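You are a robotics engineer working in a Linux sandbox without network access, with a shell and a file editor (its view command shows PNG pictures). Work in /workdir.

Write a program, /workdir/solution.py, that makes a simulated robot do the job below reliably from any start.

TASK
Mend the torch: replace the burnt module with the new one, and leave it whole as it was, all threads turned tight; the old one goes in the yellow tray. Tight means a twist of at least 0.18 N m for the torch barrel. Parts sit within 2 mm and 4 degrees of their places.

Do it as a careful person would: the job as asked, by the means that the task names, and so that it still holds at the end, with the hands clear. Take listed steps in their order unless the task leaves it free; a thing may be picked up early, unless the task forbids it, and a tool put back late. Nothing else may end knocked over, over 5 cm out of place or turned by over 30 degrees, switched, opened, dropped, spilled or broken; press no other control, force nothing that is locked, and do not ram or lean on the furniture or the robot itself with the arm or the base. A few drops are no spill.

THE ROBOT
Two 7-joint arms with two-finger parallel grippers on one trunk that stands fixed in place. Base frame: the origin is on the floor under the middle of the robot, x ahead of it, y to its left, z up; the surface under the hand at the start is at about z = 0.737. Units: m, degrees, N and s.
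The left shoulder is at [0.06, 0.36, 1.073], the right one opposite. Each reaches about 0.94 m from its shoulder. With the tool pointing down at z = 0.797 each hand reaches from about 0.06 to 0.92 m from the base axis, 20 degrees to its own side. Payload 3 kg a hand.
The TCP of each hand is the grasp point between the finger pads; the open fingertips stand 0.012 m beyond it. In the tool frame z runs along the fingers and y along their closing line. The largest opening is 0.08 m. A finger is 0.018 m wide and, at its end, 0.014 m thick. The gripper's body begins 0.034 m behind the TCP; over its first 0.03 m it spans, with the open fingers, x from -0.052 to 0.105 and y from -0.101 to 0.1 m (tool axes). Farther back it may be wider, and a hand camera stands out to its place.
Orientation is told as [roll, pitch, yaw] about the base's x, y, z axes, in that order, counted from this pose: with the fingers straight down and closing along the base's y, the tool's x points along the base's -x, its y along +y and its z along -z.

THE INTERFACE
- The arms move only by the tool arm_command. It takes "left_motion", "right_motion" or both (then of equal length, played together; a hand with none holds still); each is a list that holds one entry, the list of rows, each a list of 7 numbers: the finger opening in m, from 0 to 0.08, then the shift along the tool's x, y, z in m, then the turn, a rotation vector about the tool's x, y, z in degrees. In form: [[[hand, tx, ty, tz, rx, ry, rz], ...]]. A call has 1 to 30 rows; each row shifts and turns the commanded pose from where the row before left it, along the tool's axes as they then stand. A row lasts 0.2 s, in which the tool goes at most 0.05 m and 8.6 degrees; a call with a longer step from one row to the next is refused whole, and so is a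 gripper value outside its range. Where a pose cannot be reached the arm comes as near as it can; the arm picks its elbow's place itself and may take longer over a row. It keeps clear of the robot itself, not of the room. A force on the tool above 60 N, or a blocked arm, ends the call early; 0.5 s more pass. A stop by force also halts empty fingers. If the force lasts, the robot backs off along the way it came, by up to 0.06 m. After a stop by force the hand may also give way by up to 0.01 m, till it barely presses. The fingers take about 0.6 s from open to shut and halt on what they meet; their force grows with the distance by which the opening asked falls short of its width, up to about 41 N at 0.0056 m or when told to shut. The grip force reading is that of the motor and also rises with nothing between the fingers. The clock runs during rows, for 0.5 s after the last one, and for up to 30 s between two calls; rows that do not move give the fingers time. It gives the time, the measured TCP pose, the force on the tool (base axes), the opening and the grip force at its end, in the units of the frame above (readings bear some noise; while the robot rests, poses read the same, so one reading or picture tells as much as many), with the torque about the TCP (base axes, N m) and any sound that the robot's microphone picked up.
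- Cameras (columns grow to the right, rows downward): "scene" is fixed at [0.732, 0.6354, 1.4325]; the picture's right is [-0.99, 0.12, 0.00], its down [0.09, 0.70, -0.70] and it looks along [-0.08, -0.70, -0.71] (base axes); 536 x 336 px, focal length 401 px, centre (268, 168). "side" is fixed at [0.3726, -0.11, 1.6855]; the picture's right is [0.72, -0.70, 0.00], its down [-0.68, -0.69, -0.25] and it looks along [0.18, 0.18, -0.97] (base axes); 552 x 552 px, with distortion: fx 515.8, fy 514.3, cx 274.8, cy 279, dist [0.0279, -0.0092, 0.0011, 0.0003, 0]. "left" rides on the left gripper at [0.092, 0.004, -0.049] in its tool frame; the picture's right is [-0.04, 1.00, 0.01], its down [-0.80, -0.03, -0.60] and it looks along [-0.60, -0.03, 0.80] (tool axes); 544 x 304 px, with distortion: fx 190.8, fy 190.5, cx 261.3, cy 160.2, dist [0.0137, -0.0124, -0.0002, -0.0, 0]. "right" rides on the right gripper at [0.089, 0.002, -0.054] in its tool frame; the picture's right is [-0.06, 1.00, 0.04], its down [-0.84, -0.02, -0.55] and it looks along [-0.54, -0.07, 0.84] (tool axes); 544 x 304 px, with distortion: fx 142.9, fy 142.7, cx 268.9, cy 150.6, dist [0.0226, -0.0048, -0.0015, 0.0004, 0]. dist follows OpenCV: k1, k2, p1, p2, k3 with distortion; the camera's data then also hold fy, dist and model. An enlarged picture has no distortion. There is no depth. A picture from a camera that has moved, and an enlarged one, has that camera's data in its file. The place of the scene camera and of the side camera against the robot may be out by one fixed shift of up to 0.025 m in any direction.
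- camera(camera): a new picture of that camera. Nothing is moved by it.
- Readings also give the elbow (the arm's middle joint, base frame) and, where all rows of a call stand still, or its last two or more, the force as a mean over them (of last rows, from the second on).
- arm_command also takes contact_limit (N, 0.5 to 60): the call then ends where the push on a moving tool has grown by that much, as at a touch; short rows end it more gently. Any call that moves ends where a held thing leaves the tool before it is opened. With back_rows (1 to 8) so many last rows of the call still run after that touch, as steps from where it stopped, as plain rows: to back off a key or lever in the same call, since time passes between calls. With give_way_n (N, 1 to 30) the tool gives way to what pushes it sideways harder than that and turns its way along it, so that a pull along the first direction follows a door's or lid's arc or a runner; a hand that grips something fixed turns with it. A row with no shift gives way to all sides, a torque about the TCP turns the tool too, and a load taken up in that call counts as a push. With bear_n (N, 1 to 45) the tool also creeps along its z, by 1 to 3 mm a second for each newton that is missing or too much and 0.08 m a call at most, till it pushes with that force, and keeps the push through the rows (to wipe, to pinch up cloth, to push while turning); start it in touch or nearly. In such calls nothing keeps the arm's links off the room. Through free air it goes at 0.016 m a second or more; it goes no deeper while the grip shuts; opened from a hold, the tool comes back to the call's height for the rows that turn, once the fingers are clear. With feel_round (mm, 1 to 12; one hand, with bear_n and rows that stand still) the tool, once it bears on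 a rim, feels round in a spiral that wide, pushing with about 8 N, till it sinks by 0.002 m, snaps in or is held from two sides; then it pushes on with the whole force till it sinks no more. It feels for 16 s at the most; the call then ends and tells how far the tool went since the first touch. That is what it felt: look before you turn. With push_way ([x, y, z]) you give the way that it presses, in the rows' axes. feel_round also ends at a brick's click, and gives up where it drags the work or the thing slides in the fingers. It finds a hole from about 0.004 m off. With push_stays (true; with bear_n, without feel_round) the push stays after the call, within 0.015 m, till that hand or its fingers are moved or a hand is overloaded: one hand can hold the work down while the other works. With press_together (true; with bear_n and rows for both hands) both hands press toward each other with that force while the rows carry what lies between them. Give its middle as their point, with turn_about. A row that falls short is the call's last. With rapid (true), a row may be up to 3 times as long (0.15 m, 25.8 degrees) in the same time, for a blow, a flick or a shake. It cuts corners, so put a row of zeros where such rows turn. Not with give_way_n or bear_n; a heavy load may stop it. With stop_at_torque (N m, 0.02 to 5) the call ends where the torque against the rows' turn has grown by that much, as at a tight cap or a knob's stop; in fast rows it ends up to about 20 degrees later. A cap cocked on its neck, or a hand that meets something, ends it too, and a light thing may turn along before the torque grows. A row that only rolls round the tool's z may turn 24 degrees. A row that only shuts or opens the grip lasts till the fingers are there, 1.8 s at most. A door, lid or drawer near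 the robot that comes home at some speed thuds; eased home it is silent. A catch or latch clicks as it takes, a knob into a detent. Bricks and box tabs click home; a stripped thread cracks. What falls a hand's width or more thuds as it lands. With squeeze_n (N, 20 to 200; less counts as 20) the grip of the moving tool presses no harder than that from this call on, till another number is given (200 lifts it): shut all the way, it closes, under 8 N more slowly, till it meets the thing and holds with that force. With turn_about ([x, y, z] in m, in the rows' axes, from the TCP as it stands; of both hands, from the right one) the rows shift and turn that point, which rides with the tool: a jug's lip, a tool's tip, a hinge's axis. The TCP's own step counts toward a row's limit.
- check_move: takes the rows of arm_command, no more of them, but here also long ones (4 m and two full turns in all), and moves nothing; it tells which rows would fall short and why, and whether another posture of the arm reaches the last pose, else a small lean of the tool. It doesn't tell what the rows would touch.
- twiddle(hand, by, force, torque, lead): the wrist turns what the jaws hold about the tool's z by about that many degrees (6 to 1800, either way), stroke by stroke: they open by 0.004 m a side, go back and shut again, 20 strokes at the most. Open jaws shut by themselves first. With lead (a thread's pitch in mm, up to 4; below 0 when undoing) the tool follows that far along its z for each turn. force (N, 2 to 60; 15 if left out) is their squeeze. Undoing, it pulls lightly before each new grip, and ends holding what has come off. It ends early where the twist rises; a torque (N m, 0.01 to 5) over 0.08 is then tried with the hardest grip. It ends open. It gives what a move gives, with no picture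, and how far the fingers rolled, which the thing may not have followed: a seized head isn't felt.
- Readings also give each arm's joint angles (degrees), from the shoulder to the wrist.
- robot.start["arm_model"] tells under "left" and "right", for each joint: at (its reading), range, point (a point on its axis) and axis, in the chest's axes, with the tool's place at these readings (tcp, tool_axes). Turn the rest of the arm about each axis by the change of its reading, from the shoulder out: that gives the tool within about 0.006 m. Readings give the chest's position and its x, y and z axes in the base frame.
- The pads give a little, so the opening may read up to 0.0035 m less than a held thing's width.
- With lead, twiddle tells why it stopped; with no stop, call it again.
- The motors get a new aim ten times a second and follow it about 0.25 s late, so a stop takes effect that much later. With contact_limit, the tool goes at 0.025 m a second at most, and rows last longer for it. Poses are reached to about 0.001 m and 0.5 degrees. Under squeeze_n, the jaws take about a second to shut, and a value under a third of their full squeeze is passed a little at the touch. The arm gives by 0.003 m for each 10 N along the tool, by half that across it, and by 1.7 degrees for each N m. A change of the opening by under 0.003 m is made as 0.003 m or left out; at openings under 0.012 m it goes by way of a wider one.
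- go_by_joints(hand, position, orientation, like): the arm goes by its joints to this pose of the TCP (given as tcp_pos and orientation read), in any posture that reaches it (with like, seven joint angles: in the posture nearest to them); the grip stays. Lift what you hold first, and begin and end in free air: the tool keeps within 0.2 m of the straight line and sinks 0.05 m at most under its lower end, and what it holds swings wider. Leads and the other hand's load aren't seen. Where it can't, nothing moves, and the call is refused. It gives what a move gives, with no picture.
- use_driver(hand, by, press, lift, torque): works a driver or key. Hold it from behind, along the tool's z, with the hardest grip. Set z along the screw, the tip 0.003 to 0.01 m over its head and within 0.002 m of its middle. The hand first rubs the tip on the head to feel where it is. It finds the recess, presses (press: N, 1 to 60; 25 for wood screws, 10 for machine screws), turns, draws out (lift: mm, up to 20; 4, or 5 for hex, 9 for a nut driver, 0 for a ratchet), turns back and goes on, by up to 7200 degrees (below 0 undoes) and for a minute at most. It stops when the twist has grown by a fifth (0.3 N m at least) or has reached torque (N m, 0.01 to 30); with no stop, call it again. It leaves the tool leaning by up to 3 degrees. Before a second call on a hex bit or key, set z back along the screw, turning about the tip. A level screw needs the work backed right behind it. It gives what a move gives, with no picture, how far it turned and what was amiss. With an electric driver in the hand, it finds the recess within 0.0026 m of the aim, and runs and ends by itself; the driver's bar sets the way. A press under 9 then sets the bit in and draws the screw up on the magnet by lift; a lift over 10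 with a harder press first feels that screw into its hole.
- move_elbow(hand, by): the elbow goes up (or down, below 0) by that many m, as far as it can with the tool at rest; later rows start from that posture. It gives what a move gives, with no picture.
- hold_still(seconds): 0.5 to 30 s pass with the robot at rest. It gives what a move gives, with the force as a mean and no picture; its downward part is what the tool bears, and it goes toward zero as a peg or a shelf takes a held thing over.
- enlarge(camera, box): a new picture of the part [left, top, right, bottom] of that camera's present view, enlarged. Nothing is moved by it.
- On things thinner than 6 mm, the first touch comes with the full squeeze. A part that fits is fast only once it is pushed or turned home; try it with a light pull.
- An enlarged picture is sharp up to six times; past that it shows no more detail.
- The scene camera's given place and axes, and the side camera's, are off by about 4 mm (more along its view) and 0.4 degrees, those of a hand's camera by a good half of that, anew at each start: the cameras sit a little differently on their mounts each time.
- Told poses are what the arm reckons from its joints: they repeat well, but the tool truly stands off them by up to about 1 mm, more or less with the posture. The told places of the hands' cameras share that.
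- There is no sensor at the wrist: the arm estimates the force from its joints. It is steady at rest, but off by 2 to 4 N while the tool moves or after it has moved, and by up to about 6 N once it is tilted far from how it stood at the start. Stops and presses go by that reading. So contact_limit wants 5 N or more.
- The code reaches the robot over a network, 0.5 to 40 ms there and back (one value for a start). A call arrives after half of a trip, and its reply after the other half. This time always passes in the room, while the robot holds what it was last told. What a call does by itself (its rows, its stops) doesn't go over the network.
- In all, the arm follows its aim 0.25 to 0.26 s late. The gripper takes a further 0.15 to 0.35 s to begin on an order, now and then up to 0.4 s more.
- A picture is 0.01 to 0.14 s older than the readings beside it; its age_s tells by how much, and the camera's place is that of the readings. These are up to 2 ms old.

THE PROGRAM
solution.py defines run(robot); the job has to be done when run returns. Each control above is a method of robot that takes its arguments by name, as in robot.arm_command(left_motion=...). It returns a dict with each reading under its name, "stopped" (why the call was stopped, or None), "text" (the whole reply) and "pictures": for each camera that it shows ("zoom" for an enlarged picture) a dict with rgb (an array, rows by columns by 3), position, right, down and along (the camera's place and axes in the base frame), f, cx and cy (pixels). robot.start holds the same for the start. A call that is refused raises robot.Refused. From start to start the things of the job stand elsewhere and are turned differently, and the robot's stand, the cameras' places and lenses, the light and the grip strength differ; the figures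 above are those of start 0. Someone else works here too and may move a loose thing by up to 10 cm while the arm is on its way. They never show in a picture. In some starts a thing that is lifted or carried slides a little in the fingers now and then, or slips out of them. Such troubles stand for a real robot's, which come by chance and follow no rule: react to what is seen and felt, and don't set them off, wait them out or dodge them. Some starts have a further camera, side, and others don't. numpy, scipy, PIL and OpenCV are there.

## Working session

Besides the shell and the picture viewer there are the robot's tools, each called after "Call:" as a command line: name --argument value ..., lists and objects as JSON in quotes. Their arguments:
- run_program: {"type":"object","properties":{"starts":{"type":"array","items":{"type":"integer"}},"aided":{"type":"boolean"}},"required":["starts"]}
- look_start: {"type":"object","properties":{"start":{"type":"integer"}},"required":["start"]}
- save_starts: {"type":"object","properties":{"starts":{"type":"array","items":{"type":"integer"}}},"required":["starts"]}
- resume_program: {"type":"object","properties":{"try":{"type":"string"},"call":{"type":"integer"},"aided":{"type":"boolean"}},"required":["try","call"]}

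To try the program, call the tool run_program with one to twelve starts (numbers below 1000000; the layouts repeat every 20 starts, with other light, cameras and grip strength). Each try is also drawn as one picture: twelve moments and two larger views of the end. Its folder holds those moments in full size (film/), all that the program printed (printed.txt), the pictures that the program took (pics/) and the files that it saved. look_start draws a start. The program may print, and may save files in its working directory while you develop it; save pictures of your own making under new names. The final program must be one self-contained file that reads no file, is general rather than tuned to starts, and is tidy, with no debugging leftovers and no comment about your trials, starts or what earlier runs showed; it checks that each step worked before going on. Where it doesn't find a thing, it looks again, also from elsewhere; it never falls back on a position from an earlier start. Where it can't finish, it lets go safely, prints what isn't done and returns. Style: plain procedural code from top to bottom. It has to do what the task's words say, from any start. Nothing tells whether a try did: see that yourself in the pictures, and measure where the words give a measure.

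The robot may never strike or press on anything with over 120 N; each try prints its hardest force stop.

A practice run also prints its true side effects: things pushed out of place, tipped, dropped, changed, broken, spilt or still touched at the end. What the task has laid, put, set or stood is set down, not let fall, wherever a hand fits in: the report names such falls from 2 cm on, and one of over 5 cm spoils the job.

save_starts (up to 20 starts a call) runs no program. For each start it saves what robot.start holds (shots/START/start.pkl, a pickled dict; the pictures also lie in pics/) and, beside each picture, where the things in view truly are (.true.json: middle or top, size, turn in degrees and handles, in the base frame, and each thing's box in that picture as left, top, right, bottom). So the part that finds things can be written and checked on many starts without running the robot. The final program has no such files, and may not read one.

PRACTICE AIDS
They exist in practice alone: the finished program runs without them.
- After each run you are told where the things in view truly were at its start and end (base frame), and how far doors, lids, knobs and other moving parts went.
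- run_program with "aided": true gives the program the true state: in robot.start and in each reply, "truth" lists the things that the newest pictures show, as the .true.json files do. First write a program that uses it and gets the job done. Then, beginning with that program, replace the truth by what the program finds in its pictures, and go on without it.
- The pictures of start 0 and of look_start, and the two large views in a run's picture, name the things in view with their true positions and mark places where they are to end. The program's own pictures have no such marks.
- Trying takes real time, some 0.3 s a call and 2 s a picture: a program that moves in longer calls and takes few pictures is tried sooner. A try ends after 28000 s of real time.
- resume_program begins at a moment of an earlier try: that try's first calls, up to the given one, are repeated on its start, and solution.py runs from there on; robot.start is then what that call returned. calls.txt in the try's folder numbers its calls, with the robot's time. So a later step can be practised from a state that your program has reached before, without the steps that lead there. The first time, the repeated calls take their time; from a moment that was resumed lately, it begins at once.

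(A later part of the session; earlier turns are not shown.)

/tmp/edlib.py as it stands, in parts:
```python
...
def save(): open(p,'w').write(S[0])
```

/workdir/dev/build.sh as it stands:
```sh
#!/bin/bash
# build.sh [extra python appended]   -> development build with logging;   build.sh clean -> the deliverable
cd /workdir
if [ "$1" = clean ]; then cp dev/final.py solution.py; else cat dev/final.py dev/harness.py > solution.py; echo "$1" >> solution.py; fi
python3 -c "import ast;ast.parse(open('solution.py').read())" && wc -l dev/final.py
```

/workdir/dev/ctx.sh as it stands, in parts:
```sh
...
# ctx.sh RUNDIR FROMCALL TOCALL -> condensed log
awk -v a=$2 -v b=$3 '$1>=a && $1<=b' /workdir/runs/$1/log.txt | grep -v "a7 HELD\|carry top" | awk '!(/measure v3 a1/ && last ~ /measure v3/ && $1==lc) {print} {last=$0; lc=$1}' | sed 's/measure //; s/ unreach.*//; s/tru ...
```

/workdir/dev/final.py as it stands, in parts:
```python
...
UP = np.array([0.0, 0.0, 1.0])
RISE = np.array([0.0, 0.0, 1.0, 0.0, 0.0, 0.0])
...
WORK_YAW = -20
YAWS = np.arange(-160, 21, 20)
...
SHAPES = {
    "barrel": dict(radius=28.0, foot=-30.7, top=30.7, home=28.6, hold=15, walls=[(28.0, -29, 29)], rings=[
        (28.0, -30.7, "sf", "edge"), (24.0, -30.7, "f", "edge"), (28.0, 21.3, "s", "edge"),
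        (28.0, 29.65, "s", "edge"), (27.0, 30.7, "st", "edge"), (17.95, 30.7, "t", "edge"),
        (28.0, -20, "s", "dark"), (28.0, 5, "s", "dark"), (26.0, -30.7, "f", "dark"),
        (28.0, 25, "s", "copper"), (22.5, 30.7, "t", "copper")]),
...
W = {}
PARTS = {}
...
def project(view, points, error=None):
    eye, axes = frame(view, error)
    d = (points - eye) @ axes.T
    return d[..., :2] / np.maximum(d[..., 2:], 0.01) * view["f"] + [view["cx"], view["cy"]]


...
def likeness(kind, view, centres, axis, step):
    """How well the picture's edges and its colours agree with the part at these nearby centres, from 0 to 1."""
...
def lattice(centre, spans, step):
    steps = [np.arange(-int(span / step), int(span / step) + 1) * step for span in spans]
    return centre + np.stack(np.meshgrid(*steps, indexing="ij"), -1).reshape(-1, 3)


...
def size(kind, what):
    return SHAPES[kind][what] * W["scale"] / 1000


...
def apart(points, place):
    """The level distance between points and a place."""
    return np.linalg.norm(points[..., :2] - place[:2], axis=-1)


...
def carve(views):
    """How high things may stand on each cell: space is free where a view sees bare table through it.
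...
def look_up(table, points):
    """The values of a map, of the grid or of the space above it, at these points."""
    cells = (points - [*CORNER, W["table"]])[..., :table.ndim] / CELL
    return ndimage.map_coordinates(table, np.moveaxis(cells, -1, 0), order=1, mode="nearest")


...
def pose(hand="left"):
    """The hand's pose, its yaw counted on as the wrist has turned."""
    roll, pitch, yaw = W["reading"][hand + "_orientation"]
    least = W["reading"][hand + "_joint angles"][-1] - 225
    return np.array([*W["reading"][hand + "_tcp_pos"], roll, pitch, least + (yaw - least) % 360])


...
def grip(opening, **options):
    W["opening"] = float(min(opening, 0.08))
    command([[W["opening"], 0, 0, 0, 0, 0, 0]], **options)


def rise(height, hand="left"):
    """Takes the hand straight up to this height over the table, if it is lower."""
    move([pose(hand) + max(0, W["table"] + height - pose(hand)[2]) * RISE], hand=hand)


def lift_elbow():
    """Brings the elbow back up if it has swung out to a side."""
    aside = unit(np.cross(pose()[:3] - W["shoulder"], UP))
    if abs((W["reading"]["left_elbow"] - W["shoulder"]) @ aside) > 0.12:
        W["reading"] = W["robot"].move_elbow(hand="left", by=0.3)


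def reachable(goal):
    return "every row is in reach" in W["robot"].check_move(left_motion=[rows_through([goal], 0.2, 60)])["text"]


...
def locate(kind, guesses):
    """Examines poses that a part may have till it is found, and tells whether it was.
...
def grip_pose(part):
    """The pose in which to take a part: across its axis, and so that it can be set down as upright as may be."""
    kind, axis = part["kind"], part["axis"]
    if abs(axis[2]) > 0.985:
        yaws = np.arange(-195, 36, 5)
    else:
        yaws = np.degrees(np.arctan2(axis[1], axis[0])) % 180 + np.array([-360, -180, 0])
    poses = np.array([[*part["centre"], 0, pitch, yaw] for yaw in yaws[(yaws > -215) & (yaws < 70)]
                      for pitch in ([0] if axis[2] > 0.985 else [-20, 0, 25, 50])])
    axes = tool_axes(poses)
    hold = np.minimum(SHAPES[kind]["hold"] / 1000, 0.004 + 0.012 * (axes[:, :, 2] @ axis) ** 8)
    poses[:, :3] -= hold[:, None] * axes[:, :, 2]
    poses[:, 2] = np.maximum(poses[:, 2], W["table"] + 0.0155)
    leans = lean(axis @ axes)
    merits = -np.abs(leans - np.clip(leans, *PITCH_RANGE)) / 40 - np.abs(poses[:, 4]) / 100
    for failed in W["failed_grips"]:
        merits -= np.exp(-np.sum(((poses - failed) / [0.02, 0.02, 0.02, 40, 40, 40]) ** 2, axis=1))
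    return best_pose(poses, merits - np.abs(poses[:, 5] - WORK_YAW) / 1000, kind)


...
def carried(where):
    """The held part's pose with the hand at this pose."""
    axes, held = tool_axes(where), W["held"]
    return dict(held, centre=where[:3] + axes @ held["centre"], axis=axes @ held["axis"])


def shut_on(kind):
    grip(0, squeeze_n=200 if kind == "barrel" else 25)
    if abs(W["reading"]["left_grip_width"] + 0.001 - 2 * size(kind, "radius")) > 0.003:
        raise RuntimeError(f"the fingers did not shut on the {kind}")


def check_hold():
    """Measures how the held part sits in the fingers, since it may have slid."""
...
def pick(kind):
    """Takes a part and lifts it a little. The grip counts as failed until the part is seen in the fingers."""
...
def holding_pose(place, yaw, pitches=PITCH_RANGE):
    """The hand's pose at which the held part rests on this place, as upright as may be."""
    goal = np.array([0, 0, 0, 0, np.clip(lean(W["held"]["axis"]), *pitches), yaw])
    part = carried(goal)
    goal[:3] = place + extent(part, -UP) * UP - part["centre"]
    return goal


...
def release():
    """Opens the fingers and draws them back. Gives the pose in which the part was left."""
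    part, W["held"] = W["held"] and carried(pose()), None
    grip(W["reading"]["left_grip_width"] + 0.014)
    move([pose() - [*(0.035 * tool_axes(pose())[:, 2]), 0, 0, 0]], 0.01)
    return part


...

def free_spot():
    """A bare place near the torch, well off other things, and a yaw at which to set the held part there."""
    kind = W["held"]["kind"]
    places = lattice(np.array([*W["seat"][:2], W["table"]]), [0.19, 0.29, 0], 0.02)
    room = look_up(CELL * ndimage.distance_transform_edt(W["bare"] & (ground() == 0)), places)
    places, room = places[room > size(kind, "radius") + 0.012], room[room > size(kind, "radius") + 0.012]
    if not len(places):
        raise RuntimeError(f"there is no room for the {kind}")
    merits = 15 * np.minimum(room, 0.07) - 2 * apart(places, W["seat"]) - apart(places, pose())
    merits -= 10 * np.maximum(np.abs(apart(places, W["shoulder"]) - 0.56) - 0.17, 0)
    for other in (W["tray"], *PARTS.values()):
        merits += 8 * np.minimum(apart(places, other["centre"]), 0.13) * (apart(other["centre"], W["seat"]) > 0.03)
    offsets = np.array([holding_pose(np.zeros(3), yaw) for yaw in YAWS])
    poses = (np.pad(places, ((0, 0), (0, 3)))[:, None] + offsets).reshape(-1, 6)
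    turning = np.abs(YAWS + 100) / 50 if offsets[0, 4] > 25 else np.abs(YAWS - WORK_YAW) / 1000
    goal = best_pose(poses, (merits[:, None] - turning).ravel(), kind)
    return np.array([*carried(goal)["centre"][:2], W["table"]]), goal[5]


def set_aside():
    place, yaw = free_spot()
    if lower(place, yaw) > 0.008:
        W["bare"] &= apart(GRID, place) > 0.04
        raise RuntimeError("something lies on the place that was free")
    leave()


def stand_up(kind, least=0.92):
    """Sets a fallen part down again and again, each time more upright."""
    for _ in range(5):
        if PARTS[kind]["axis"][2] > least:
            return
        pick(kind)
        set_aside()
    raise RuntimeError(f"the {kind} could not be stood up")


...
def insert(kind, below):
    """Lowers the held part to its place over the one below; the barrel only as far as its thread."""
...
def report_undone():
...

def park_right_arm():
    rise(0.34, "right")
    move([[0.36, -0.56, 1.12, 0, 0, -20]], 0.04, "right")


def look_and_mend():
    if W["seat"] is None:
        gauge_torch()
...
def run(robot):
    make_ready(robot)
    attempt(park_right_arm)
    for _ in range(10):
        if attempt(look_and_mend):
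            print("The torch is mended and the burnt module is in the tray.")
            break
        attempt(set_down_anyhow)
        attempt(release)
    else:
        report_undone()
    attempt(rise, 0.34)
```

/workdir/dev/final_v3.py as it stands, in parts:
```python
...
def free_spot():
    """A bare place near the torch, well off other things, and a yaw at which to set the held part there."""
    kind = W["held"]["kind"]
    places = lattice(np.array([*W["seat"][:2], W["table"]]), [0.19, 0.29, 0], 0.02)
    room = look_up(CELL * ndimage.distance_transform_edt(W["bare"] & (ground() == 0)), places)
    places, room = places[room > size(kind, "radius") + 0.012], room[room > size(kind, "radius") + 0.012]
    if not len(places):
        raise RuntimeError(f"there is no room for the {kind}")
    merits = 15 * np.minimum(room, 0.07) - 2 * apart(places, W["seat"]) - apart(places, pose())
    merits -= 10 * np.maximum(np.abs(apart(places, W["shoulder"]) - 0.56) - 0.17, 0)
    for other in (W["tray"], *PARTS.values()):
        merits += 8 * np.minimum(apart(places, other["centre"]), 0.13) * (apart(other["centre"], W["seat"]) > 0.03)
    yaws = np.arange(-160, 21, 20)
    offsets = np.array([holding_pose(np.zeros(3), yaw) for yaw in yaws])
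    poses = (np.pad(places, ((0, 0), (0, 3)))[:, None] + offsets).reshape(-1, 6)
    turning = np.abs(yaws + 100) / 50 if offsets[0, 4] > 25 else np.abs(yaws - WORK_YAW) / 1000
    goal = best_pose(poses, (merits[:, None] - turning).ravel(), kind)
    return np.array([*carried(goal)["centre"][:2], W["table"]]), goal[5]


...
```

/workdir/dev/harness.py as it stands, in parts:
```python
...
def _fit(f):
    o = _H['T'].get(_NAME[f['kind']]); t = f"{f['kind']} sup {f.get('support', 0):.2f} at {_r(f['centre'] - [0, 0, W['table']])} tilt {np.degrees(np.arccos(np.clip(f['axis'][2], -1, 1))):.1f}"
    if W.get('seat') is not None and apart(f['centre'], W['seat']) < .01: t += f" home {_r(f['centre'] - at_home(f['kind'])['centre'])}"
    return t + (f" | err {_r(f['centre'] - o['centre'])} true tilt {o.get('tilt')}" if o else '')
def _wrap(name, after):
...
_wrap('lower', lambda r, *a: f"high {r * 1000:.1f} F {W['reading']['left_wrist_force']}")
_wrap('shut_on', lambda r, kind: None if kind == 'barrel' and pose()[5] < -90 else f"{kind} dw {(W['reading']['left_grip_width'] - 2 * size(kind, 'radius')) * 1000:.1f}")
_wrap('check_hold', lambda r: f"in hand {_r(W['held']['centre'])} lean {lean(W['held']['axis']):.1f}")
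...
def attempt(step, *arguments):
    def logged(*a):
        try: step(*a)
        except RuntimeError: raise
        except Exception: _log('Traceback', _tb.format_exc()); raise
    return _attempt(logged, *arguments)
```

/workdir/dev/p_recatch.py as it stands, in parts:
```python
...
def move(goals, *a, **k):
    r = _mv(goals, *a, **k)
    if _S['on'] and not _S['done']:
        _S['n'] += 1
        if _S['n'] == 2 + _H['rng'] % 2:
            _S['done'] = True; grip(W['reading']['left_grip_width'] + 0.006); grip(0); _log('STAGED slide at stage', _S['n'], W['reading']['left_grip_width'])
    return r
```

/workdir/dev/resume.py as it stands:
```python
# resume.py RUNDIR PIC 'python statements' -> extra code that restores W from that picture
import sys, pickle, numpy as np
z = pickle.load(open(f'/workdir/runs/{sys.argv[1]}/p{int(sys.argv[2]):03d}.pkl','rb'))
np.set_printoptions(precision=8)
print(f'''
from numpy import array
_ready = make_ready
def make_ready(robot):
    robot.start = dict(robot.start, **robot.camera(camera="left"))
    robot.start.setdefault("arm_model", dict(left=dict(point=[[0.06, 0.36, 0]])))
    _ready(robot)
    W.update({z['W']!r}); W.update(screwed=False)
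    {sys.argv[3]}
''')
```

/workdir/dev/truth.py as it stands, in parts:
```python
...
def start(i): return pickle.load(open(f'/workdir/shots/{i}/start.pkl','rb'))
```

Call:
resume_program --try "runs/044_start28" --call 397

```text
start 28: the program ran to its end; ended at 541 s after 4 calls; force stops 0; side effects: none; picture: runs/045_start28/film.png
truly, at the start (base frame, m): new module middle [0.431, -0.017, 0.76], turned 180.0 degrees; torch reflector middle [0.442, 0.073, 0.823], turned -89.0 degrees; torch lens middle [0.442, 0.073, 0.84], turned -89.0 degrees; torch barrel middle [0.442, 0.073, 0.819], turned -89.0 degrees; burnt module middle [0.442, 0.073, 0.804], turned -89.0 degrees; yellow tray top [0.327, -0.07, 0.751], turned -44.0 degrees; tumbler middle [0.612, -0.284, 0.793], turned -13.0 degrees; flat brown box right lid wing middle [0.547, -0.404, 0.748], turned to 0.0 degrees (shut 90.0, open 0.0); flat brown box lid flap middle [0.438, -0.314, 0.748], turned to 0.0 degrees (shut 90.0, open 0.0); red lock peg middle [0.363, 0.436, 0.768], turned -89.0 degrees; leaflet middle [0.709, 0.043, 0.879], turned -92.0 degrees; flat brown box lid middle [0.439, -0.408, 0.748], turned to 0.0 degrees (shut 90.0, open 0.0); flat brown box right back ear middle [0.558, -0.505, 0.748], turned to 0.0 degrees (shut 90.0, open 0.0); torch case middle [0.442, 0.073, 0.776], turned -89.0 degrees; flat brown box back wall middle [0.44, -0.506, 0.748], turned to -0.0 degrees (shut 90.0, open 0.0); flat brown box left lid wing middle [0.33, -0.406, 0.748], turned to 0.0 degrees (shut 90.0, open 0.0)
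truly, at the end (base frame, m): new module middle [0.443, 0.073, 0.804], turned -105.0 degrees; torch reflector middle [0.297, -0.206, 0.76], turned -72.0 degrees; torch lens middle [0.428, 0.245, 0.756], turned 166.0 degrees; torch barrel middle [0.323, 0.073, 0.777], turned -64.0 degrees; burnt module middle [0.329, -0.07, 0.764], turned -20.0 degrees; yellow tray top [0.327, -0.07, 0.751], turned -44.0 degrees; yellow tray middle [0.327, -0.07, 0.757], turned -44.0 degrees; flat brown box lid flap middle [0.438, -0.314, 0.748], turned to 0.0 degrees (shut 90.0, open 0.0); flat brown box left lid wing middle [0.33, -0.406, 0.748], turned to 0.0 degrees (shut 90.0, open 0.0); flat brown box lid middle [0.439, -0.408, 0.748], turned to 0.0 degrees (shut 90.0, open 0.0); flat brown box left back ear middle [0.322, -0.508, 0.748], turned to 0.0 degrees (shut 90.0, open 0.0); tumbler middle [0.612, -0.284, 0.793], turned -13.0 degrees; flat brown box right lid wing middle [0.547, -0.404, 0.748], turned to 0.0 degrees (shut 90.0, open 0.0); torch case middle [0.443, 0.073, 0.776], turned -89.0 degrees; flat brown box back wall middle [0.44, -0.506, 0.748], turned to -0.0 degrees (shut 90.0, open 0.0); flat brown box left side middle [0.323, -0.611, 0.748], turned to 0.0 degrees (shut 90.0, open 0.0)
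truly, parts that move: flat brown box right lid wing turns from 90 (shut) to 0 (open) degrees: 0 at the start, 0 to 0 on the way, 0 at the end; flat brown box lid flap turns from 90 (shut) to 0 (open) degrees: 0 at the start, 0 to 0 on the way, 0 at the end; flat brown box lid turns from 90 (shut) to 0 (open) degrees: 0 at the start, 0 to 0 on the way, 0 at the end; flat brown box right back ear turns from 90 (shut) to 0 (open) degrees: 0 at the start, 0 to 0 on the way, 0 at the end; flat brown box back wall turns from 90 (shut) to 0 (open) degrees: -0 at the start, -0 to -0 on the way, -0 at the end; flat brown box left lid wing turns from 90 (shut) to 0 (open) degrees: 0 at the start, 0 to 0 on the way, 0 at the end; flat brown box left side turns from 90 (shut) to 0 (open) degrees: 0 at the start, 0 to 0 on the way, 0 at the end; flat brown box left back ear turns from 90 (shut) to 0 (open) degrees: 0 at the start, 0 to 0 on the way, 0 at the end
start [0.2982, -0.2178, 0.8729] [0.1, 49.7, -99.7] [46.9, 86.7, 83.2, 47.8, -89.1, 136.7, -7.9] [0.2159, 0.0729, 1.0821] None | taken
left hand would fall short: row 1, 2 (row 1: the arm would meet the other arm; short by 0.018 m and 0.0 degrees; no clear posture reaches the last pose from here; it does with the tool turned by [-30.0, 5.0, 0.0] degrees about the base axes)
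left hand would fall short: row 1, 2 (row 1: the arm would meet the other arm; short by 0.025 m and 0.0 degrees; no clear posture reaches the last pose from here; it does with the tool turned by [-15.0, 3.0, 0.0] degrees about the base axes)
left hand would fall short: row 1, 2, 3, 4, 5, 6, 7, 8, 9, 10, 11 (row 1: the arm would meet the other arm; short by 0.027 m and 0.0 degrees; no clear posture reaches the last pose from here; it does with the tool turned by [-23.0, -10.0, -16.0] degrees about the base axes)
```

```bash
cd /workdir
python3 - <<'E'
import cv2, numpy as np, glob
ims=[]
for s in (0,3,8,13,17,19):
    f=glob.glob(f'/workdir/shots/{s}/pics/*scene.png')[0]
    ims.append(cv2.resize(cv2.imread(f),(400,250)))
f=sorted(glob.glob('/workdir/runs/045_start28/film/*'))
print(f[-3:])
cv2.imwrite('/workdir/dev/m2.png', np.vstack([np.hstack(ims[:3]),np.hstack(ims[3:])]))
E
```

```text
['/workdir/runs/045_start28/film/09_355s.png', '/workdir/runs/045_start28/film/10_455s.png', '/workdir/runs/045_start28/film/11_541s.png']
```

View /workdir/dev/m2.png

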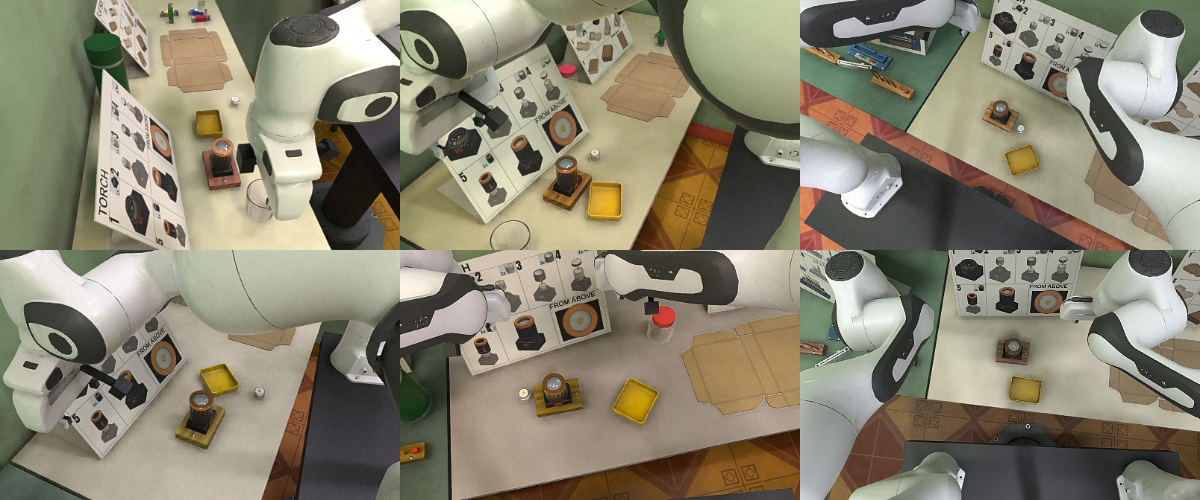

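View /workdir/runs/044_start28/film.png

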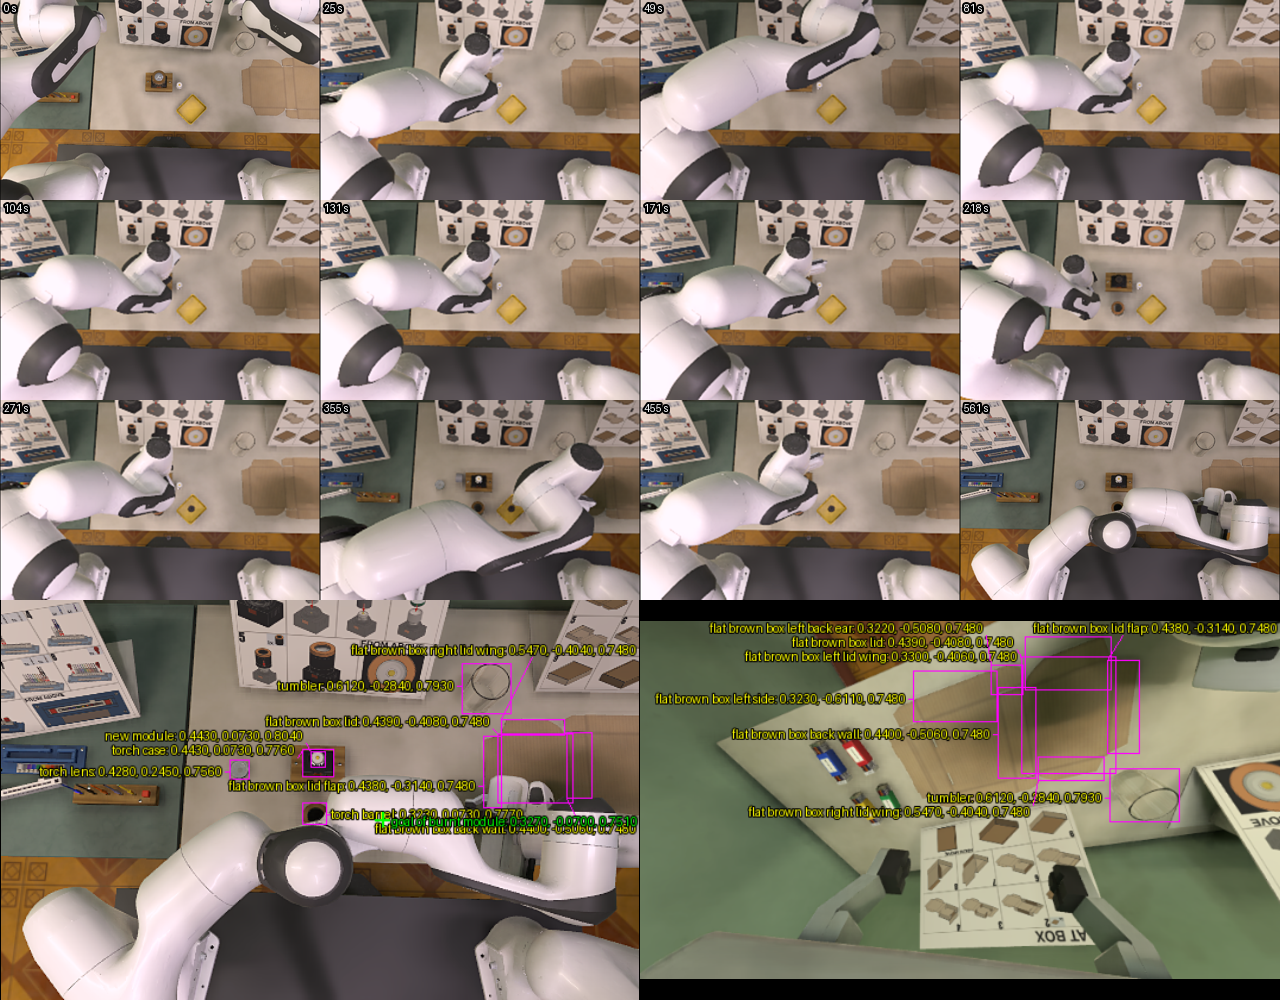

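```bash
cd /workdir; python3 - <<'E'
import sys
sys.path.insert(0,'/workdir/dev'); from edlib import *
rep('''def lift_elbow():''','''def park_right_arm():
    rise(0.34, "right")
    move([[0.38, -0.75, W["table"] + 0.4, 0, 0, -20]], 0.04, "right")


def lift_elbow():''',1)
rep('''def park_right_arm():
    rise(0.34, "right")
    move([[0.36, -0.56, 1.12, 0, 0, -20]], 0.04, "right")


def look_and_mend():
''','''def withdraw():
    """Takes the empty hand high up. An arm that is hemmed in gets a new posture, if the hand is in free air."""
    rest = np.array([0.45, 0.25, W["table"] + 0.34, 0, 0, WORK_YAW])
    if not (attempt(rise, 0.34) and reachable(rest)) and pose()[2] > W["table"] + 0.1:
        W["reading"] = W["robot"].go_by_joints(hand="left", position=rest[:3].tolist(), orientation=rest[3:].tolist(),
                                               like=W["robot"].start["left_joint angles"])


def look_and_mend():
    park_right_arm()
''',1)
rep('''    attempt(park_right_arm)
''','',1)
rep('''        attempt(release)
    else:
        report_undone()
    attempt(rise, 0.34)
''','''        attempt(release)
        attempt(withdraw)
    else:
        report_undone()
    attempt(withdraw)
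''',1)
rep('''def shut_on(kind):
    grip(0, squeeze_n=200 if kind == "barrel" else 25)
    if abs(W["reading"]["left_grip_width"] + 0.001''','''def shut_on(kind, hand="left"):
    grip(0, hand=hand, squeeze_n=200 if kind == "barrel" else 25)
    if abs(W["reading"][hand + "_grip_width"] + 0.001''',1)
rep('''def free_spot():
    """A bare place near the torch, well off other things, and a yaw at which to set the held part there."""
    kind = W["held"]["kind"]
''','''def free_spot(hand="left"):
    """A bare place near the torch, well off other things, and a yaw at which this hand can set the held part there."""
    kind, side = W["held"]["kind"], 1 if hand == "left" else -1
''',1)
rep('''np.abs(apart(places, W["shoulder"]) - 0.56)''','''np.abs(apart(places, W["shoulder"] * [1, side, 1]) - 0.56)''',1)
rep('''    offsets = np.array([holding_pose(np.zeros(3), yaw) for yaw in YAWS])
''','''    yaws = YAWS[side * YAWS <= YAWS.max()]
    offsets = np.array([holding_pose(np.zeros(3), yaw) for yaw in yaws])
''',1)
rep('''np.abs(YAWS + 100) / 50 if offsets[0, 4] > 25 else np.abs(YAWS - WORK_YAW) / 1000''','''np.abs(yaws + 100) / 50 if offsets[0, 4] > 25 else np.abs(yaws - WORK_YAW) / 1000''',1)
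rep('''def stand_up(kind, least=0.92):
    """Sets a fallen part down again and again, each time more upright."""
    for _ in range(5):
        if PARTS[kind]["axis"][2] > least:
            return
        pick(kind)
        set_aside()
''','''def turn_over():
    """Passes the held part face to face to the right hand, which sets it down the other way up."""
    kind = W["held"]["kind"]
    flipped = W["held"]["axis"]
    W["held"]["axis"] = -UP
    place, yaw = free_spot("right")
    W["held"]["axis"] = flipped
    rise(0.3)
    move([[0.45, 0, W["table"] + 0.38, -90, 45, 0]])
    check_hold()
    meeting = np.array([*carried(pose())["centre"], 90, -45, 0]) - [0, SHAPES[kind]["hold"] / 1000, 0, 0, 0, 0]
    W["opening"] = 2 * size(kind, "radius") + 0.02
    move([meeting - [0, 0.04, 0, 0, 0, 0]], hand="right")
    move([meeting], 0.005, "right")
    shut_on(kind, "right")
    release()
    move([[0.45, 0.6, W["table"] + 0.38, 0, 0, 0]])
    W["opening"], over = 0, np.array([*place, 0, 0, yaw])
    move([over + 0.34 * RISE, over + 0.05 * RISE], hand="right")
    move([over + 0.01 * RISE], 0.002, "right", contact_limit=6)
    grip(2 * size(kind, "radius") + 0.014, hand="right")
    park_right_arm()
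    if not locate(kind, [dict(kind=kind, centre=place - size(kind, "foot") * UP, axis=UP)]):
        raise RuntimeError(f"the {kind} did not stay where it was put")


def stand_up(kind, least=0.92):
    """Sets a fallen part down again and again, each time more upright. The lens is too flat for that."""
    for _ in range(5):
        if PARTS[kind]["axis"][2] > least:
            return
        pick(kind)
        if kind == "lens" and W["held"]["axis"][2] > 0.9:
            turn_over()
        else:
            set_aside()
''',1)
rep('''    poses = np.array([[*part["centre"], 0, pitch, yaw] for yaw in yaws[(yaws > -215) & (yaws < 70)]
                      for pitch in ([0] if axis[2] > 0.985 else [-20, 0, 25, 50])])
''','''    level = axis[2] > 0.985 or (kind == "lens" and axis[2] < -0.9)
    poses = np.array([[*part["centre"], 0, pitch, yaw] for yaw in yaws[(yaws > -215) & (yaws < 70)]
                      for pitch in ([0] if level else [-20, 0, 25, 50])])
''',1)
save()
E
sed -i "s/_wrap('shut_on', lambda r, kind: None/_wrap('shut_on', lambda r, kind, *a: None/" dev/harness.py
dev/build.sh "$(python3 dev/resume.py 044_start28 105 'W.update(discarded=True); robot.start["left_joint angles"]')"
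```

```text
1171 dev/final.py
```

Call:
resume_program --try "runs/044_start28" --call 374 --aided true

```text
start 28: the program ran to its end; ended at 2450 s after 1163 calls; force stops 0; side effects: none; picture: runs/046_start28/film.png
truly, at the start (base frame, m): new module middle [0.431, -0.017, 0.76], turned 180.0 degrees; torch reflector middle [0.442, 0.073, 0.823], turned -89.0 degrees; torch lens middle [0.442, 0.073, 0.84], turned -89.0 degrees; torch barrel middle [0.442, 0.073, 0.819], turned -89.0 degrees; burnt module middle [0.442, 0.073, 0.804], turned -89.0 degrees; yellow tray top [0.327, -0.07, 0.751], turned -44.0 degrees; tumbler middle [0.612, -0.284, 0.793], turned -13.0 degrees; flat brown box right lid wing middle [0.547, -0.404, 0.748], turned to 0.0 degrees (shut 90.0, open 0.0); flat brown box lid flap middle [0.438, -0.314, 0.748], turned to 0.0 degrees (shut 90.0, open 0.0); red lock peg middle [0.363, 0.436, 0.768], turned -89.0 degrees; leaflet middle [0.709, 0.043, 0.879], turned -92.0 degrees; flat brown box lid middle [0.439, -0.408, 0.748], turned to 0.0 degrees (shut 90.0, open 0.0); flat brown box right back ear middle [0.558, -0.505, 0.748], turned to 0.0 degrees (shut 90.0, open 0.0); torch case middle [0.442, 0.073, 0.776], turned -89.0 degrees; flat brown box back wall middle [0.44, -0.506, 0.748], turned to -0.0 degrees (shut 90.0, open 0.0); flat brown box left lid wing middle [0.33, -0.406, 0.748], turned to 0.0 degrees (shut 90.0, open 0.0)
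truly, at the end (base frame, m): new module middle [0.443, 0.073, 0.804], turned -105.0 degrees; torch reflector middle [0.443, 0.073, 0.823], turned -105.0 degrees; torch lens middle [0.465, 0.306, 0.756], turned -158.0 degrees; torch barrel middle [0.323, 0.073, 0.777], turned -64.0 degrees; burnt module middle [0.329, -0.07, 0.764], turned -20.0 degrees; yellow tray top [0.327, -0.07, 0.751], turned -44.0 degrees; torch case middle [0.443, 0.073, 0.776], turned -89.0 degrees; wire middle [0.364, 0.464, 0.815], turned to 0.0 degrees (shut 0.0, open 80.0); red bundle middle [0.365, -0.863, 0.76], turned -85.0 degrees; flat brown box wall top middle [0.443, -0.737, 0.748], turned to -0.0 degrees (shut 90.0, open 0.0); flat brown box inner wall middle [0.444, -0.762, 0.748], turned to 0.0 degrees (shut 90.0, open 0.0); flat brown box left front ear middle [0.325, -0.716, 0.748], turned to -0.0 degrees (shut 90.0, open 0.0); flat brown box front wall middle [0.443, -0.712, 0.748], turned to -0.0 degrees (shut 90.0, open 0.0); red lock peg middle [0.363, 0.436, 0.768], turned -89.0 degrees; thick yellow wire middle [0.363, 0.464, 0.777], turned -89.0 degrees; green bundle middle [0.515, -0.866, 0.76], turned -94.0 degrees
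truly, parts that move: flat brown box right lid wing turns from 90 (shut) to 0 (open) degrees: 0 at the start, 0 to 0 on the way, 0 at the end; flat brown box lid flap turns from 90 (shut) to 0 (open) degrees: 0 at the start, 0 to 0 on the way, 0 at the end; flat brown box lid turns from 90 (shut) to 0 (open) degrees: 0 at the start, 0 to 0 on the way, 0 at the end; flat brown box right back ear turns from 90 (shut) to 0 (open) degrees: 0 at the start, 0 to 0 on the way, 0 at the end; flat brown box back wall turns from 90 (shut) to 0 (open) degrees: -0 at the start, -0 to -0 on the way, -0 at the end; flat brown box left lid wing turns from 90 (shut) to 0 (open) degrees: 0 at the start, 0 to 0 on the way, 0 at the end; flat brown box left side turns from 90 (shut) to 0 (open) degrees: 0 at the start, 0 to 0 on the way, 0 at the end; flat brown box left back ear turns from 90 (shut) to 0 (open) degrees: 0 at the start, 0 to 0 on the way, 0 at the end
Trouble: row 8 steps farther than a row can; nothing moved
Trouble: the lens was not found
Trouble: the lens was not found
Trouble: the lens was not found
Trouble: the lens was not found
Trouble: the lens was not found
Trouble: the lens was not found
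Trouble: the lens was not found
Trouble: the lens was not found
Trouble: the arm fell short of its goal
Not done: the torch is not closed tight over the new module.
Not done: the new module was not seen in its place.
Not done: the reflector was not seen in its place.
Not done: the lens was not seen in its place.
```

```bash
cd /workdir; grep -n -A22 "Traceback" runs/046_start28/log.txt | grep "File\|Refused" | head -8; grep "best_pose\|PRINT\|lower\|lens sup\|sweep lens" runs/046_start28/log.txt | sed 's/measure //; s/ unreach.*//; s/true tilt/tt/' | cut -c1-5,13-140 | sed -n '1,52p'
```

```text
75-  File "solution.py", line 1255, in logged
78-  File "solution.py", line 1157, in look_and_mend
81-  File "solution.py", line 1106, in mend
84-  File "solution.py", line 917, in stand_up
87-  File "solution.py", line 892, in turn_over
90-  File "solution.py", line 1219, in g
93-  File "solution.py", line 450, in move
96-  File "solution.py", line 450, in <genexpr>
  68 p024 sweep lens 40467x1 [430.0 246.0 9.0]:0.41 [445.0 78.0 89.0]:0.30 [440.0 68.0 107.0]:0.25 [433.0 43.0 35.0]:0.25 
  76 p027 v3 a1 lens sup 0.46 at [428.3 245.1 8.5] tilt 1.3 | err [0.3 0.1 -0.7] tt 180 
  76 p027 v3 a300 lens sup 0.64 at [428.2 245.1 8.6] tilt 179.2 | err [0.2 0.1 -0.6] tt 180 (4s)
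  76 p027 v3 a1 lens sup 0.46 at [428.3 245.1 8.6] tilt 1.4 | err [0.3 0.1 -0.7] tt 180 
 102 p036 best_pose reflector [458.0 159.0 25.0] [0.0 0.0 -94.0]
 115 p039 best_pose reflector [501.0 -69.0 27.0] [0.0 50.0 -140.0]
 122 p040 lower high -0.5 F [1.5, -1.3, -1.8] 
 134 p043 best_pose reflector [489.0 -74.0 19.0] [0.0 0.0 -30.0]
 144 p046 best_pose reflector [444.0 73.0 82.0] [0.0 0.0 -20.0]
 148 p047 lower high 0.3 F [-1.6, -0.5, 1.2] 
 159 p050 best_pose lens [428.0 245.0 18.0] [0.0 0.0 -140.0]
 161 p051 v1 a1 lens sup 0.64 at [427.6 244.8 8.2] tilt 179.5 | err [-0.4 -0.2 -1.0] tt 180 
 163 p052 v1 a1 lens sup 0.64 at [427.7 245.4 8.6] tilt 179.7 | err [-0.3 0.4 -0.6] tt 180 
 167 p053 v1 a1 HELD lens sup 0.66 at [427.2 245.0 38.3] tilt 179.8 | err [-0.8 -0.0 -1.0] tt 180 
 167 p053 v1 a7 HELD lens sup 0.66 at [427.2 245.0 38.2] tilt 179.8 | err [-0.8 -0.0 -1.0] tt 180 
 169 p053 best_pose lens [323.0 233.0 18.0] [0.0 0.0 -20.0]
 171 p053 PRINT Trouble: row 8 steps farther than a row can; nothing moved
 174 p053 best_pose lens [459.0 288.0 44.0] [0.0 50.0 -100.0]
 241 p074 sweep lens 39817x1 [443.0 73.0 94.0]:0.51 [445.0 73.0 114.0]:0.37 [430.0 46.0 35.0]:0.25 [473.0 28.0 9.0]:0.25 
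 247 p077 v3 a1 lens sup 0.11 at [444.5 73.5 98.9] tilt 2.6 home [1.5 0.3 4.5] | err [-20.5 -232.5 89.7] tt 180 
 247 p077 v3 a300 lens sup 0.18 at [442.9 72.6 92.4] tilt 24.0 home [-0.0 -0.6 -2.0] | err [-22.1 -233.4 83.2] tt 180 (4s)
 247 p077 v3 a1 lens sup 0.17 at [442.4 72.6 90.4] tilt 153.3 home [-0.5 -0.6 -4.0] | err [-22.6 -233.4 81.1] tt 180 
 254 p080 v3 a1 lens sup 0.10 at [445.6 74.9 101.9] tilt 1.1 home [2.7 1.7 7.5] | err [-19.4 -231.1 92.7] tt 180 
 254 p080 v3 a300 lens sup 0.18 at [442.8 75.4 99.2] tilt 22.0 home [-0.2 2.2 4.8] | err [-22.2 -230.6 90.0] tt 180 (4s)
 254 p080 v3 a1 lens sup 0.14 at [442.9 69.5 92.6] tilt 157.7 home [-0.1 -3.6 -1.9] | err [-22.1 -236.5 83.3] tt 180 
 254 p080 sweep lens 19696x16 [493.0 53.0 21.0]:0.37 [320.0 46.0 21.0]:0.34 [495.0 53.0 21.0]:0.34 [313.0 46.0 21.0]:0.33 (5s)
 262 p083 v3 a1 lens sup 0.06 at [476.7 59.3 9.3] tilt 87.5 | err [11.7 -246.7 0.1] tt 180 
 262 p083 v3 a300 lens sup 0.10 at [478.3 34.6 21.0] tilt 30.6 | err [13.3 -271.4 11.8] tt 180 (4s)
 262 p083 v3 a1 lens sup 0.12 at [471.7 28.7 14.4] tilt 153.6 | err [6.7 -277.3 5.2] tt 180 
 270 p086 v3 a1 lens sup 0.07 at [336.8 56.5 12.1] tilt 90.7 | err [-128.2 -249.5 2.9] tt 180 
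 270 p086 v3 a300 lens sup 0.11 at [329.2 64.0 32.4] tilt 16.3 | err [-135.8 -242.0 23.2] tt 180 (4s)
 270 p086 v3 a1 lens sup 0.12 at [329.0 64.4 29.7] tilt 165.4 | err [-136.0 -241.6 20.4] tt 180 
 270 p086 sweep lens 26667x17 [443.0 73.0 97.0]:0.52 [443.0 73.0 85.0]:0.49 [443.0 73.0 65.0]:0.45 [443.0 73.0 65.0]:0.44 (6s)
 277 p089 v3 a1 lens sup 0.10 at [443.1 72.1 58.2] tilt 3.0 home [0.1 -1.0 -36.2] | err [-21.9 -233.9 49.0] tt 180 
 277 p089 v3 a300 lens sup 0.15 at [437.5 70.4 80.5] tilt 23.1 home [-5.4 -2.8 -13.9] | err [-27.5 -235.6 71.3] tt 180 (4s)
 277 p089 v3 a1 lens sup 0.17 at [443.6 70.8 82.5] tilt 154.3 home [0.7 -2.4 -12.0] | err [-21.4 -235.2 73.2] tt 180 
 277 p089 PRINT Trouble: the lens was not found
 349 p113 sweep lens 40189x1 [443.0 73.0 97.0]:0.51 [443.0 71.0 117.0]:0.36 [473.0 31.0 9.0]:0.24 [433.0 43.0 35.0]:0.23 
 356 p116 v3 a1 lens sup 0.13 at [443.7 73.4 86.8] tilt 0.9 home [0.8 0.2 -7.6] | err [-21.3 -232.6 77.6] tt 180 
 356 p116 v3 a300 lens sup 0.19 at [442.8 72.4 92.1] tilt 24.4 home [-0.2 -0.8 -2.3] | err [-22.2 -233.6 82.9] tt 180 (4s)
 356 p116 v3 a1 lens sup 0.17 at [444.5 73.8 85.5] tilt 156.8 home [1.5 0.6 -9.0] | err [-20.5 -232.2 76.2] tt 180 
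 363 p119 v3 a1 lens sup 0.08 at [443.9 76.3 105.5] tilt 2.0 home [0.9 3.1 11.1] | err [-21.1 -229.7 96.3] tt 180 
 363 p119 v3 a300 lens sup 0.16 at [441.0 75.8 101.3] tilt 27.6 home [-1.9 2.6 6.9] | err [-24.0 -230.2 92.1] tt 180 (3s)
 363 p119 v3 a1 lens sup 0.16 at [444.1 73.4 95.1] tilt 152.0 home [1.1 0.3 0.7] | err [-20.9 -232.6 85.9] tt 180 
 363 p119 sweep lens 19882x16 [315.0 43.0 21.0]:0.35 [490.0 53.0 21.0]:0.34 [408.0 86.0 21.0]:0.34 [315.0 38.0 21.0]:0.34 (5s)
 371 p122 v3 a1 lens sup 0.06 at [320.6 45.2 28.3] tilt 89.4 | err [-144.4 -260.8 19.1] tt 180 
 371 p122 v3 a300 lens sup 0.11 at [332.3 61.3 26.3] tilt 150.9 | err [-132.7 -244.7 17.1] tt 180 (4s)
 371 p122 v3 a1 lens sup 0.10 at [332.6 61.3 24.2] tilt 31.5 | err [-132.4 -244.7 15.0] tt 180 
 378 p125 v3 a1 lens sup 0.06 at [474.3 61.9 17.5] tilt 90.6 | err [9.3 -244.1 8.3] tt 180 
 378 p125 v3 a300 lens sup 0.10 at [472.7 46.8 33.7] tilt 38.2 | err [7.7 -259.2 24.4] tt 180 (4s)
 378 p125 v3 a1 lens sup 0.10 at [469.7 42.5 32.8] tilt 142.9 | err [4.7 -263.5 23.6] tt 180 
 385 p128 v3 a1 lens sup 0.07 at [424.2 85.9 24.5] tilt 90.3 | err [-40.8 -220.1 15.3] tt 180 
```

```bash
cd /workdir; grep -B6 "fell short" runs/046_start28/log.txt | cut -c1-170; tail -8 runs/046_start28/calls.txt | tr '\n' ';'; python3 - <<'E'
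import sys, pickle, cv2, numpy as np
sys.path.insert(0,'/workdir/dev')
import final as F
d='/workdir/runs/046_start28'
def load(n):
    z=pickle.load(open(f'{d}/p{n:03d}.pkl','rb')); z['rgb']=cv2.imdecode(z['png'],1); return z
V=[load(n) for n in range(66,75)]; F.W.update(V[-1]['W']); W=F.W
F.carve(V); c=np.array([0.465,0.306,W['table']+0.009]); print('bare',F.look_up(np.float32(W['bare']),c[None]))
ims=[]
for v in V:
    uv=F.project(v,c); L=F.lattice(c,[0.002,0.002,0],0.001)
    print(uv.round(), [np.multiply(*F.likeness('lens',v,L,a,0.0025)).max().round(2) for a in (F.UP,-F.UP)])
    im=v['rgb'][...,::-1].copy(); cv2.circle(im,tuple(int(x) for x in np.clip(uv,-999,999)),30,(0,0,255),1); ims.append(im)
cv2.imwrite('/workdir/dev/m2.png', np.vstack([np.hstack(ims[:2]),np.hstack(ims[2:4])]))
E
```

```text
1147 2418.4 p401 measure v3 a1 lens sup 0.05 at [223.3 -134.4 9.5] tilt 92.0 | err [-241.7 -440.4 0.3] true tilt 180 
1147 2418.4 p401 measure v3 a300 lens sup 0.10 at [241.3 -125.4 29.6] tilt 138.6 | err [-223.7 -431.4 20.3] true tilt 180 (4s)
1147 2418.4 p401 measure v3 a1 lens sup 0.10 at [235.2 -131.0 32.9] tilt 40.5 | err [-229.8 -437.0 23.6] true tilt 180 
1155 2436.1 p404 measure v3 a1 lens sup 0.06 at [476.3 60.8 20.7] tilt 90.4 | err [11.3 -245.2 11.4] true tilt 180 
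1155 2436.1 p404 measure v3 a300 lens sup 0.10 at [475.1 44.6 35.4] tilt 141.0 | err [10.1 -261.4 26.1] true tilt 180 (4s)
1155 2436.1 p404 measure v3 a1 lens sup 0.10 at [470.3 39.2 30.7] tilt 41.8 | err [5.3 -266.8 21.5] true tilt 180 
1157 2445.8 p404 PRINT Trouble: the arm fell short of its goal
1529 2441.9 s arm_command;1530 2445.8 s arm_command;1531 2446.5 s arm_command;1532 2447.8 s arm_command;1533 2449.6 s arm_command;1534 2449.6 s check_move;1535 2450.3 s arm_command;1536 2450.3 s check_move;bare [0.]
[-13689. -18714.] [np.float64(0.0), np.float64(0.0)]
[ 3672. -2276.] [np.float64(0.0), np.float64(0.0)]
[752. 608.] [np.float64(0.0), np.float64(0.0)]
[587. 242.] [np.float64(0.0), np.float64(0.0)]
[ 926. -741.] [np.float64(0.0), np.float64(0.0)]
[-497. -573.] [np.float64(0.0), np.float64(0.0)]
[-389. -538.] [np.float64(0.0), np.float64(0.0)]
[ 813. -638.] [np.float64(0.0), np.float64(0.0)]
[562. 216.] [np.float64(0.52), np.float64(0.4)]
```

View /workdir/dev/m2.png

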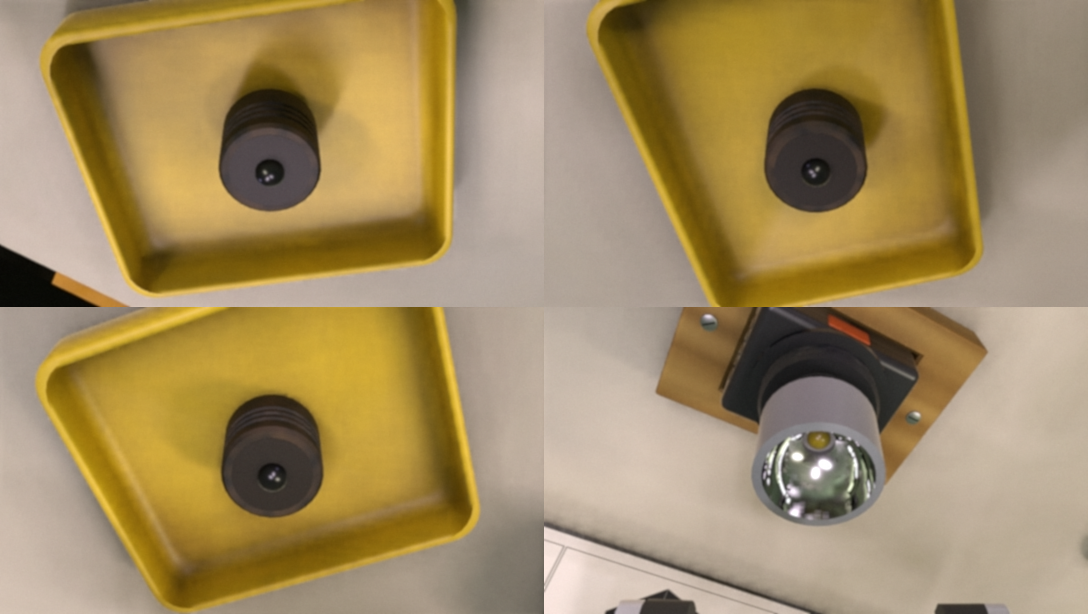

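```bash
cd /workdir; cat > dev/t_far.py <<'E'
import sys, pickle, cv2, numpy as np
sys.path.insert(0,'/workdir/dev')
import final as F
d='/workdir/runs/046_start28'
def load(n):
    z=pickle.load(open(f'{d}/p{n:03d}.pkl','rb')); z['rgb']=cv2.imdecode(z['png'],1); return z
V=[load(n) for n in range(54,63)]; F.W.update(V[-1]['W']); W=F.W
F.carve(V); c=np.array([0.465,0.306,W['table']+0.009]); print('bare',F.look_up(np.float32(W['bare']),c[None]))
ims=[]
for v in V:
    uv=F.project(v,c); L=F.lattice(c,[0.002,0.002,0],0.001)
    print(uv.round(), [[float(x.max().round(2)) for x in F.likeness('lens',v,L,a,0.0025)] for a in (F.UP,-F.UP)])
    im=v['rgb'][...,::-1].copy(); cv2.circle(im,tuple(int(x) for x in np.clip(uv,-999,999)),30,(0,0,255),1); ims.append(im)
cv2.imwrite('/workdir/dev/m2.png', np.vstack([np.hstack(ims[:2]),np.hstack(ims[2:4])]))
E
python3 dev/t_far.py
```

```text
bare [0.]
[  85. -101.] [[0.0, 1.0], [0.0, 1.0]]
[255. 114.] [[0.68, 0.3], [0.68, 0.3]]
[365. 196.] [[0.67, 0.32], [0.71, 0.32]]
[369. 272.] [[0.69, 0.34], [0.74, 0.34]]
[ 497. -362.] [[0.0, 1.0], [0.0, 1.0]]
[575. 237.] [[0.0, 1.0], [0.0, 1.0]]
[430. 378.] [[0.0, 1.0], [0.0, 1.0]]
[425. 362.] [[0.0, 1.0], [0.0, 1.0]]
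[344. 261.] [[0.75, 0.3], [0.8, 0.3]]
```

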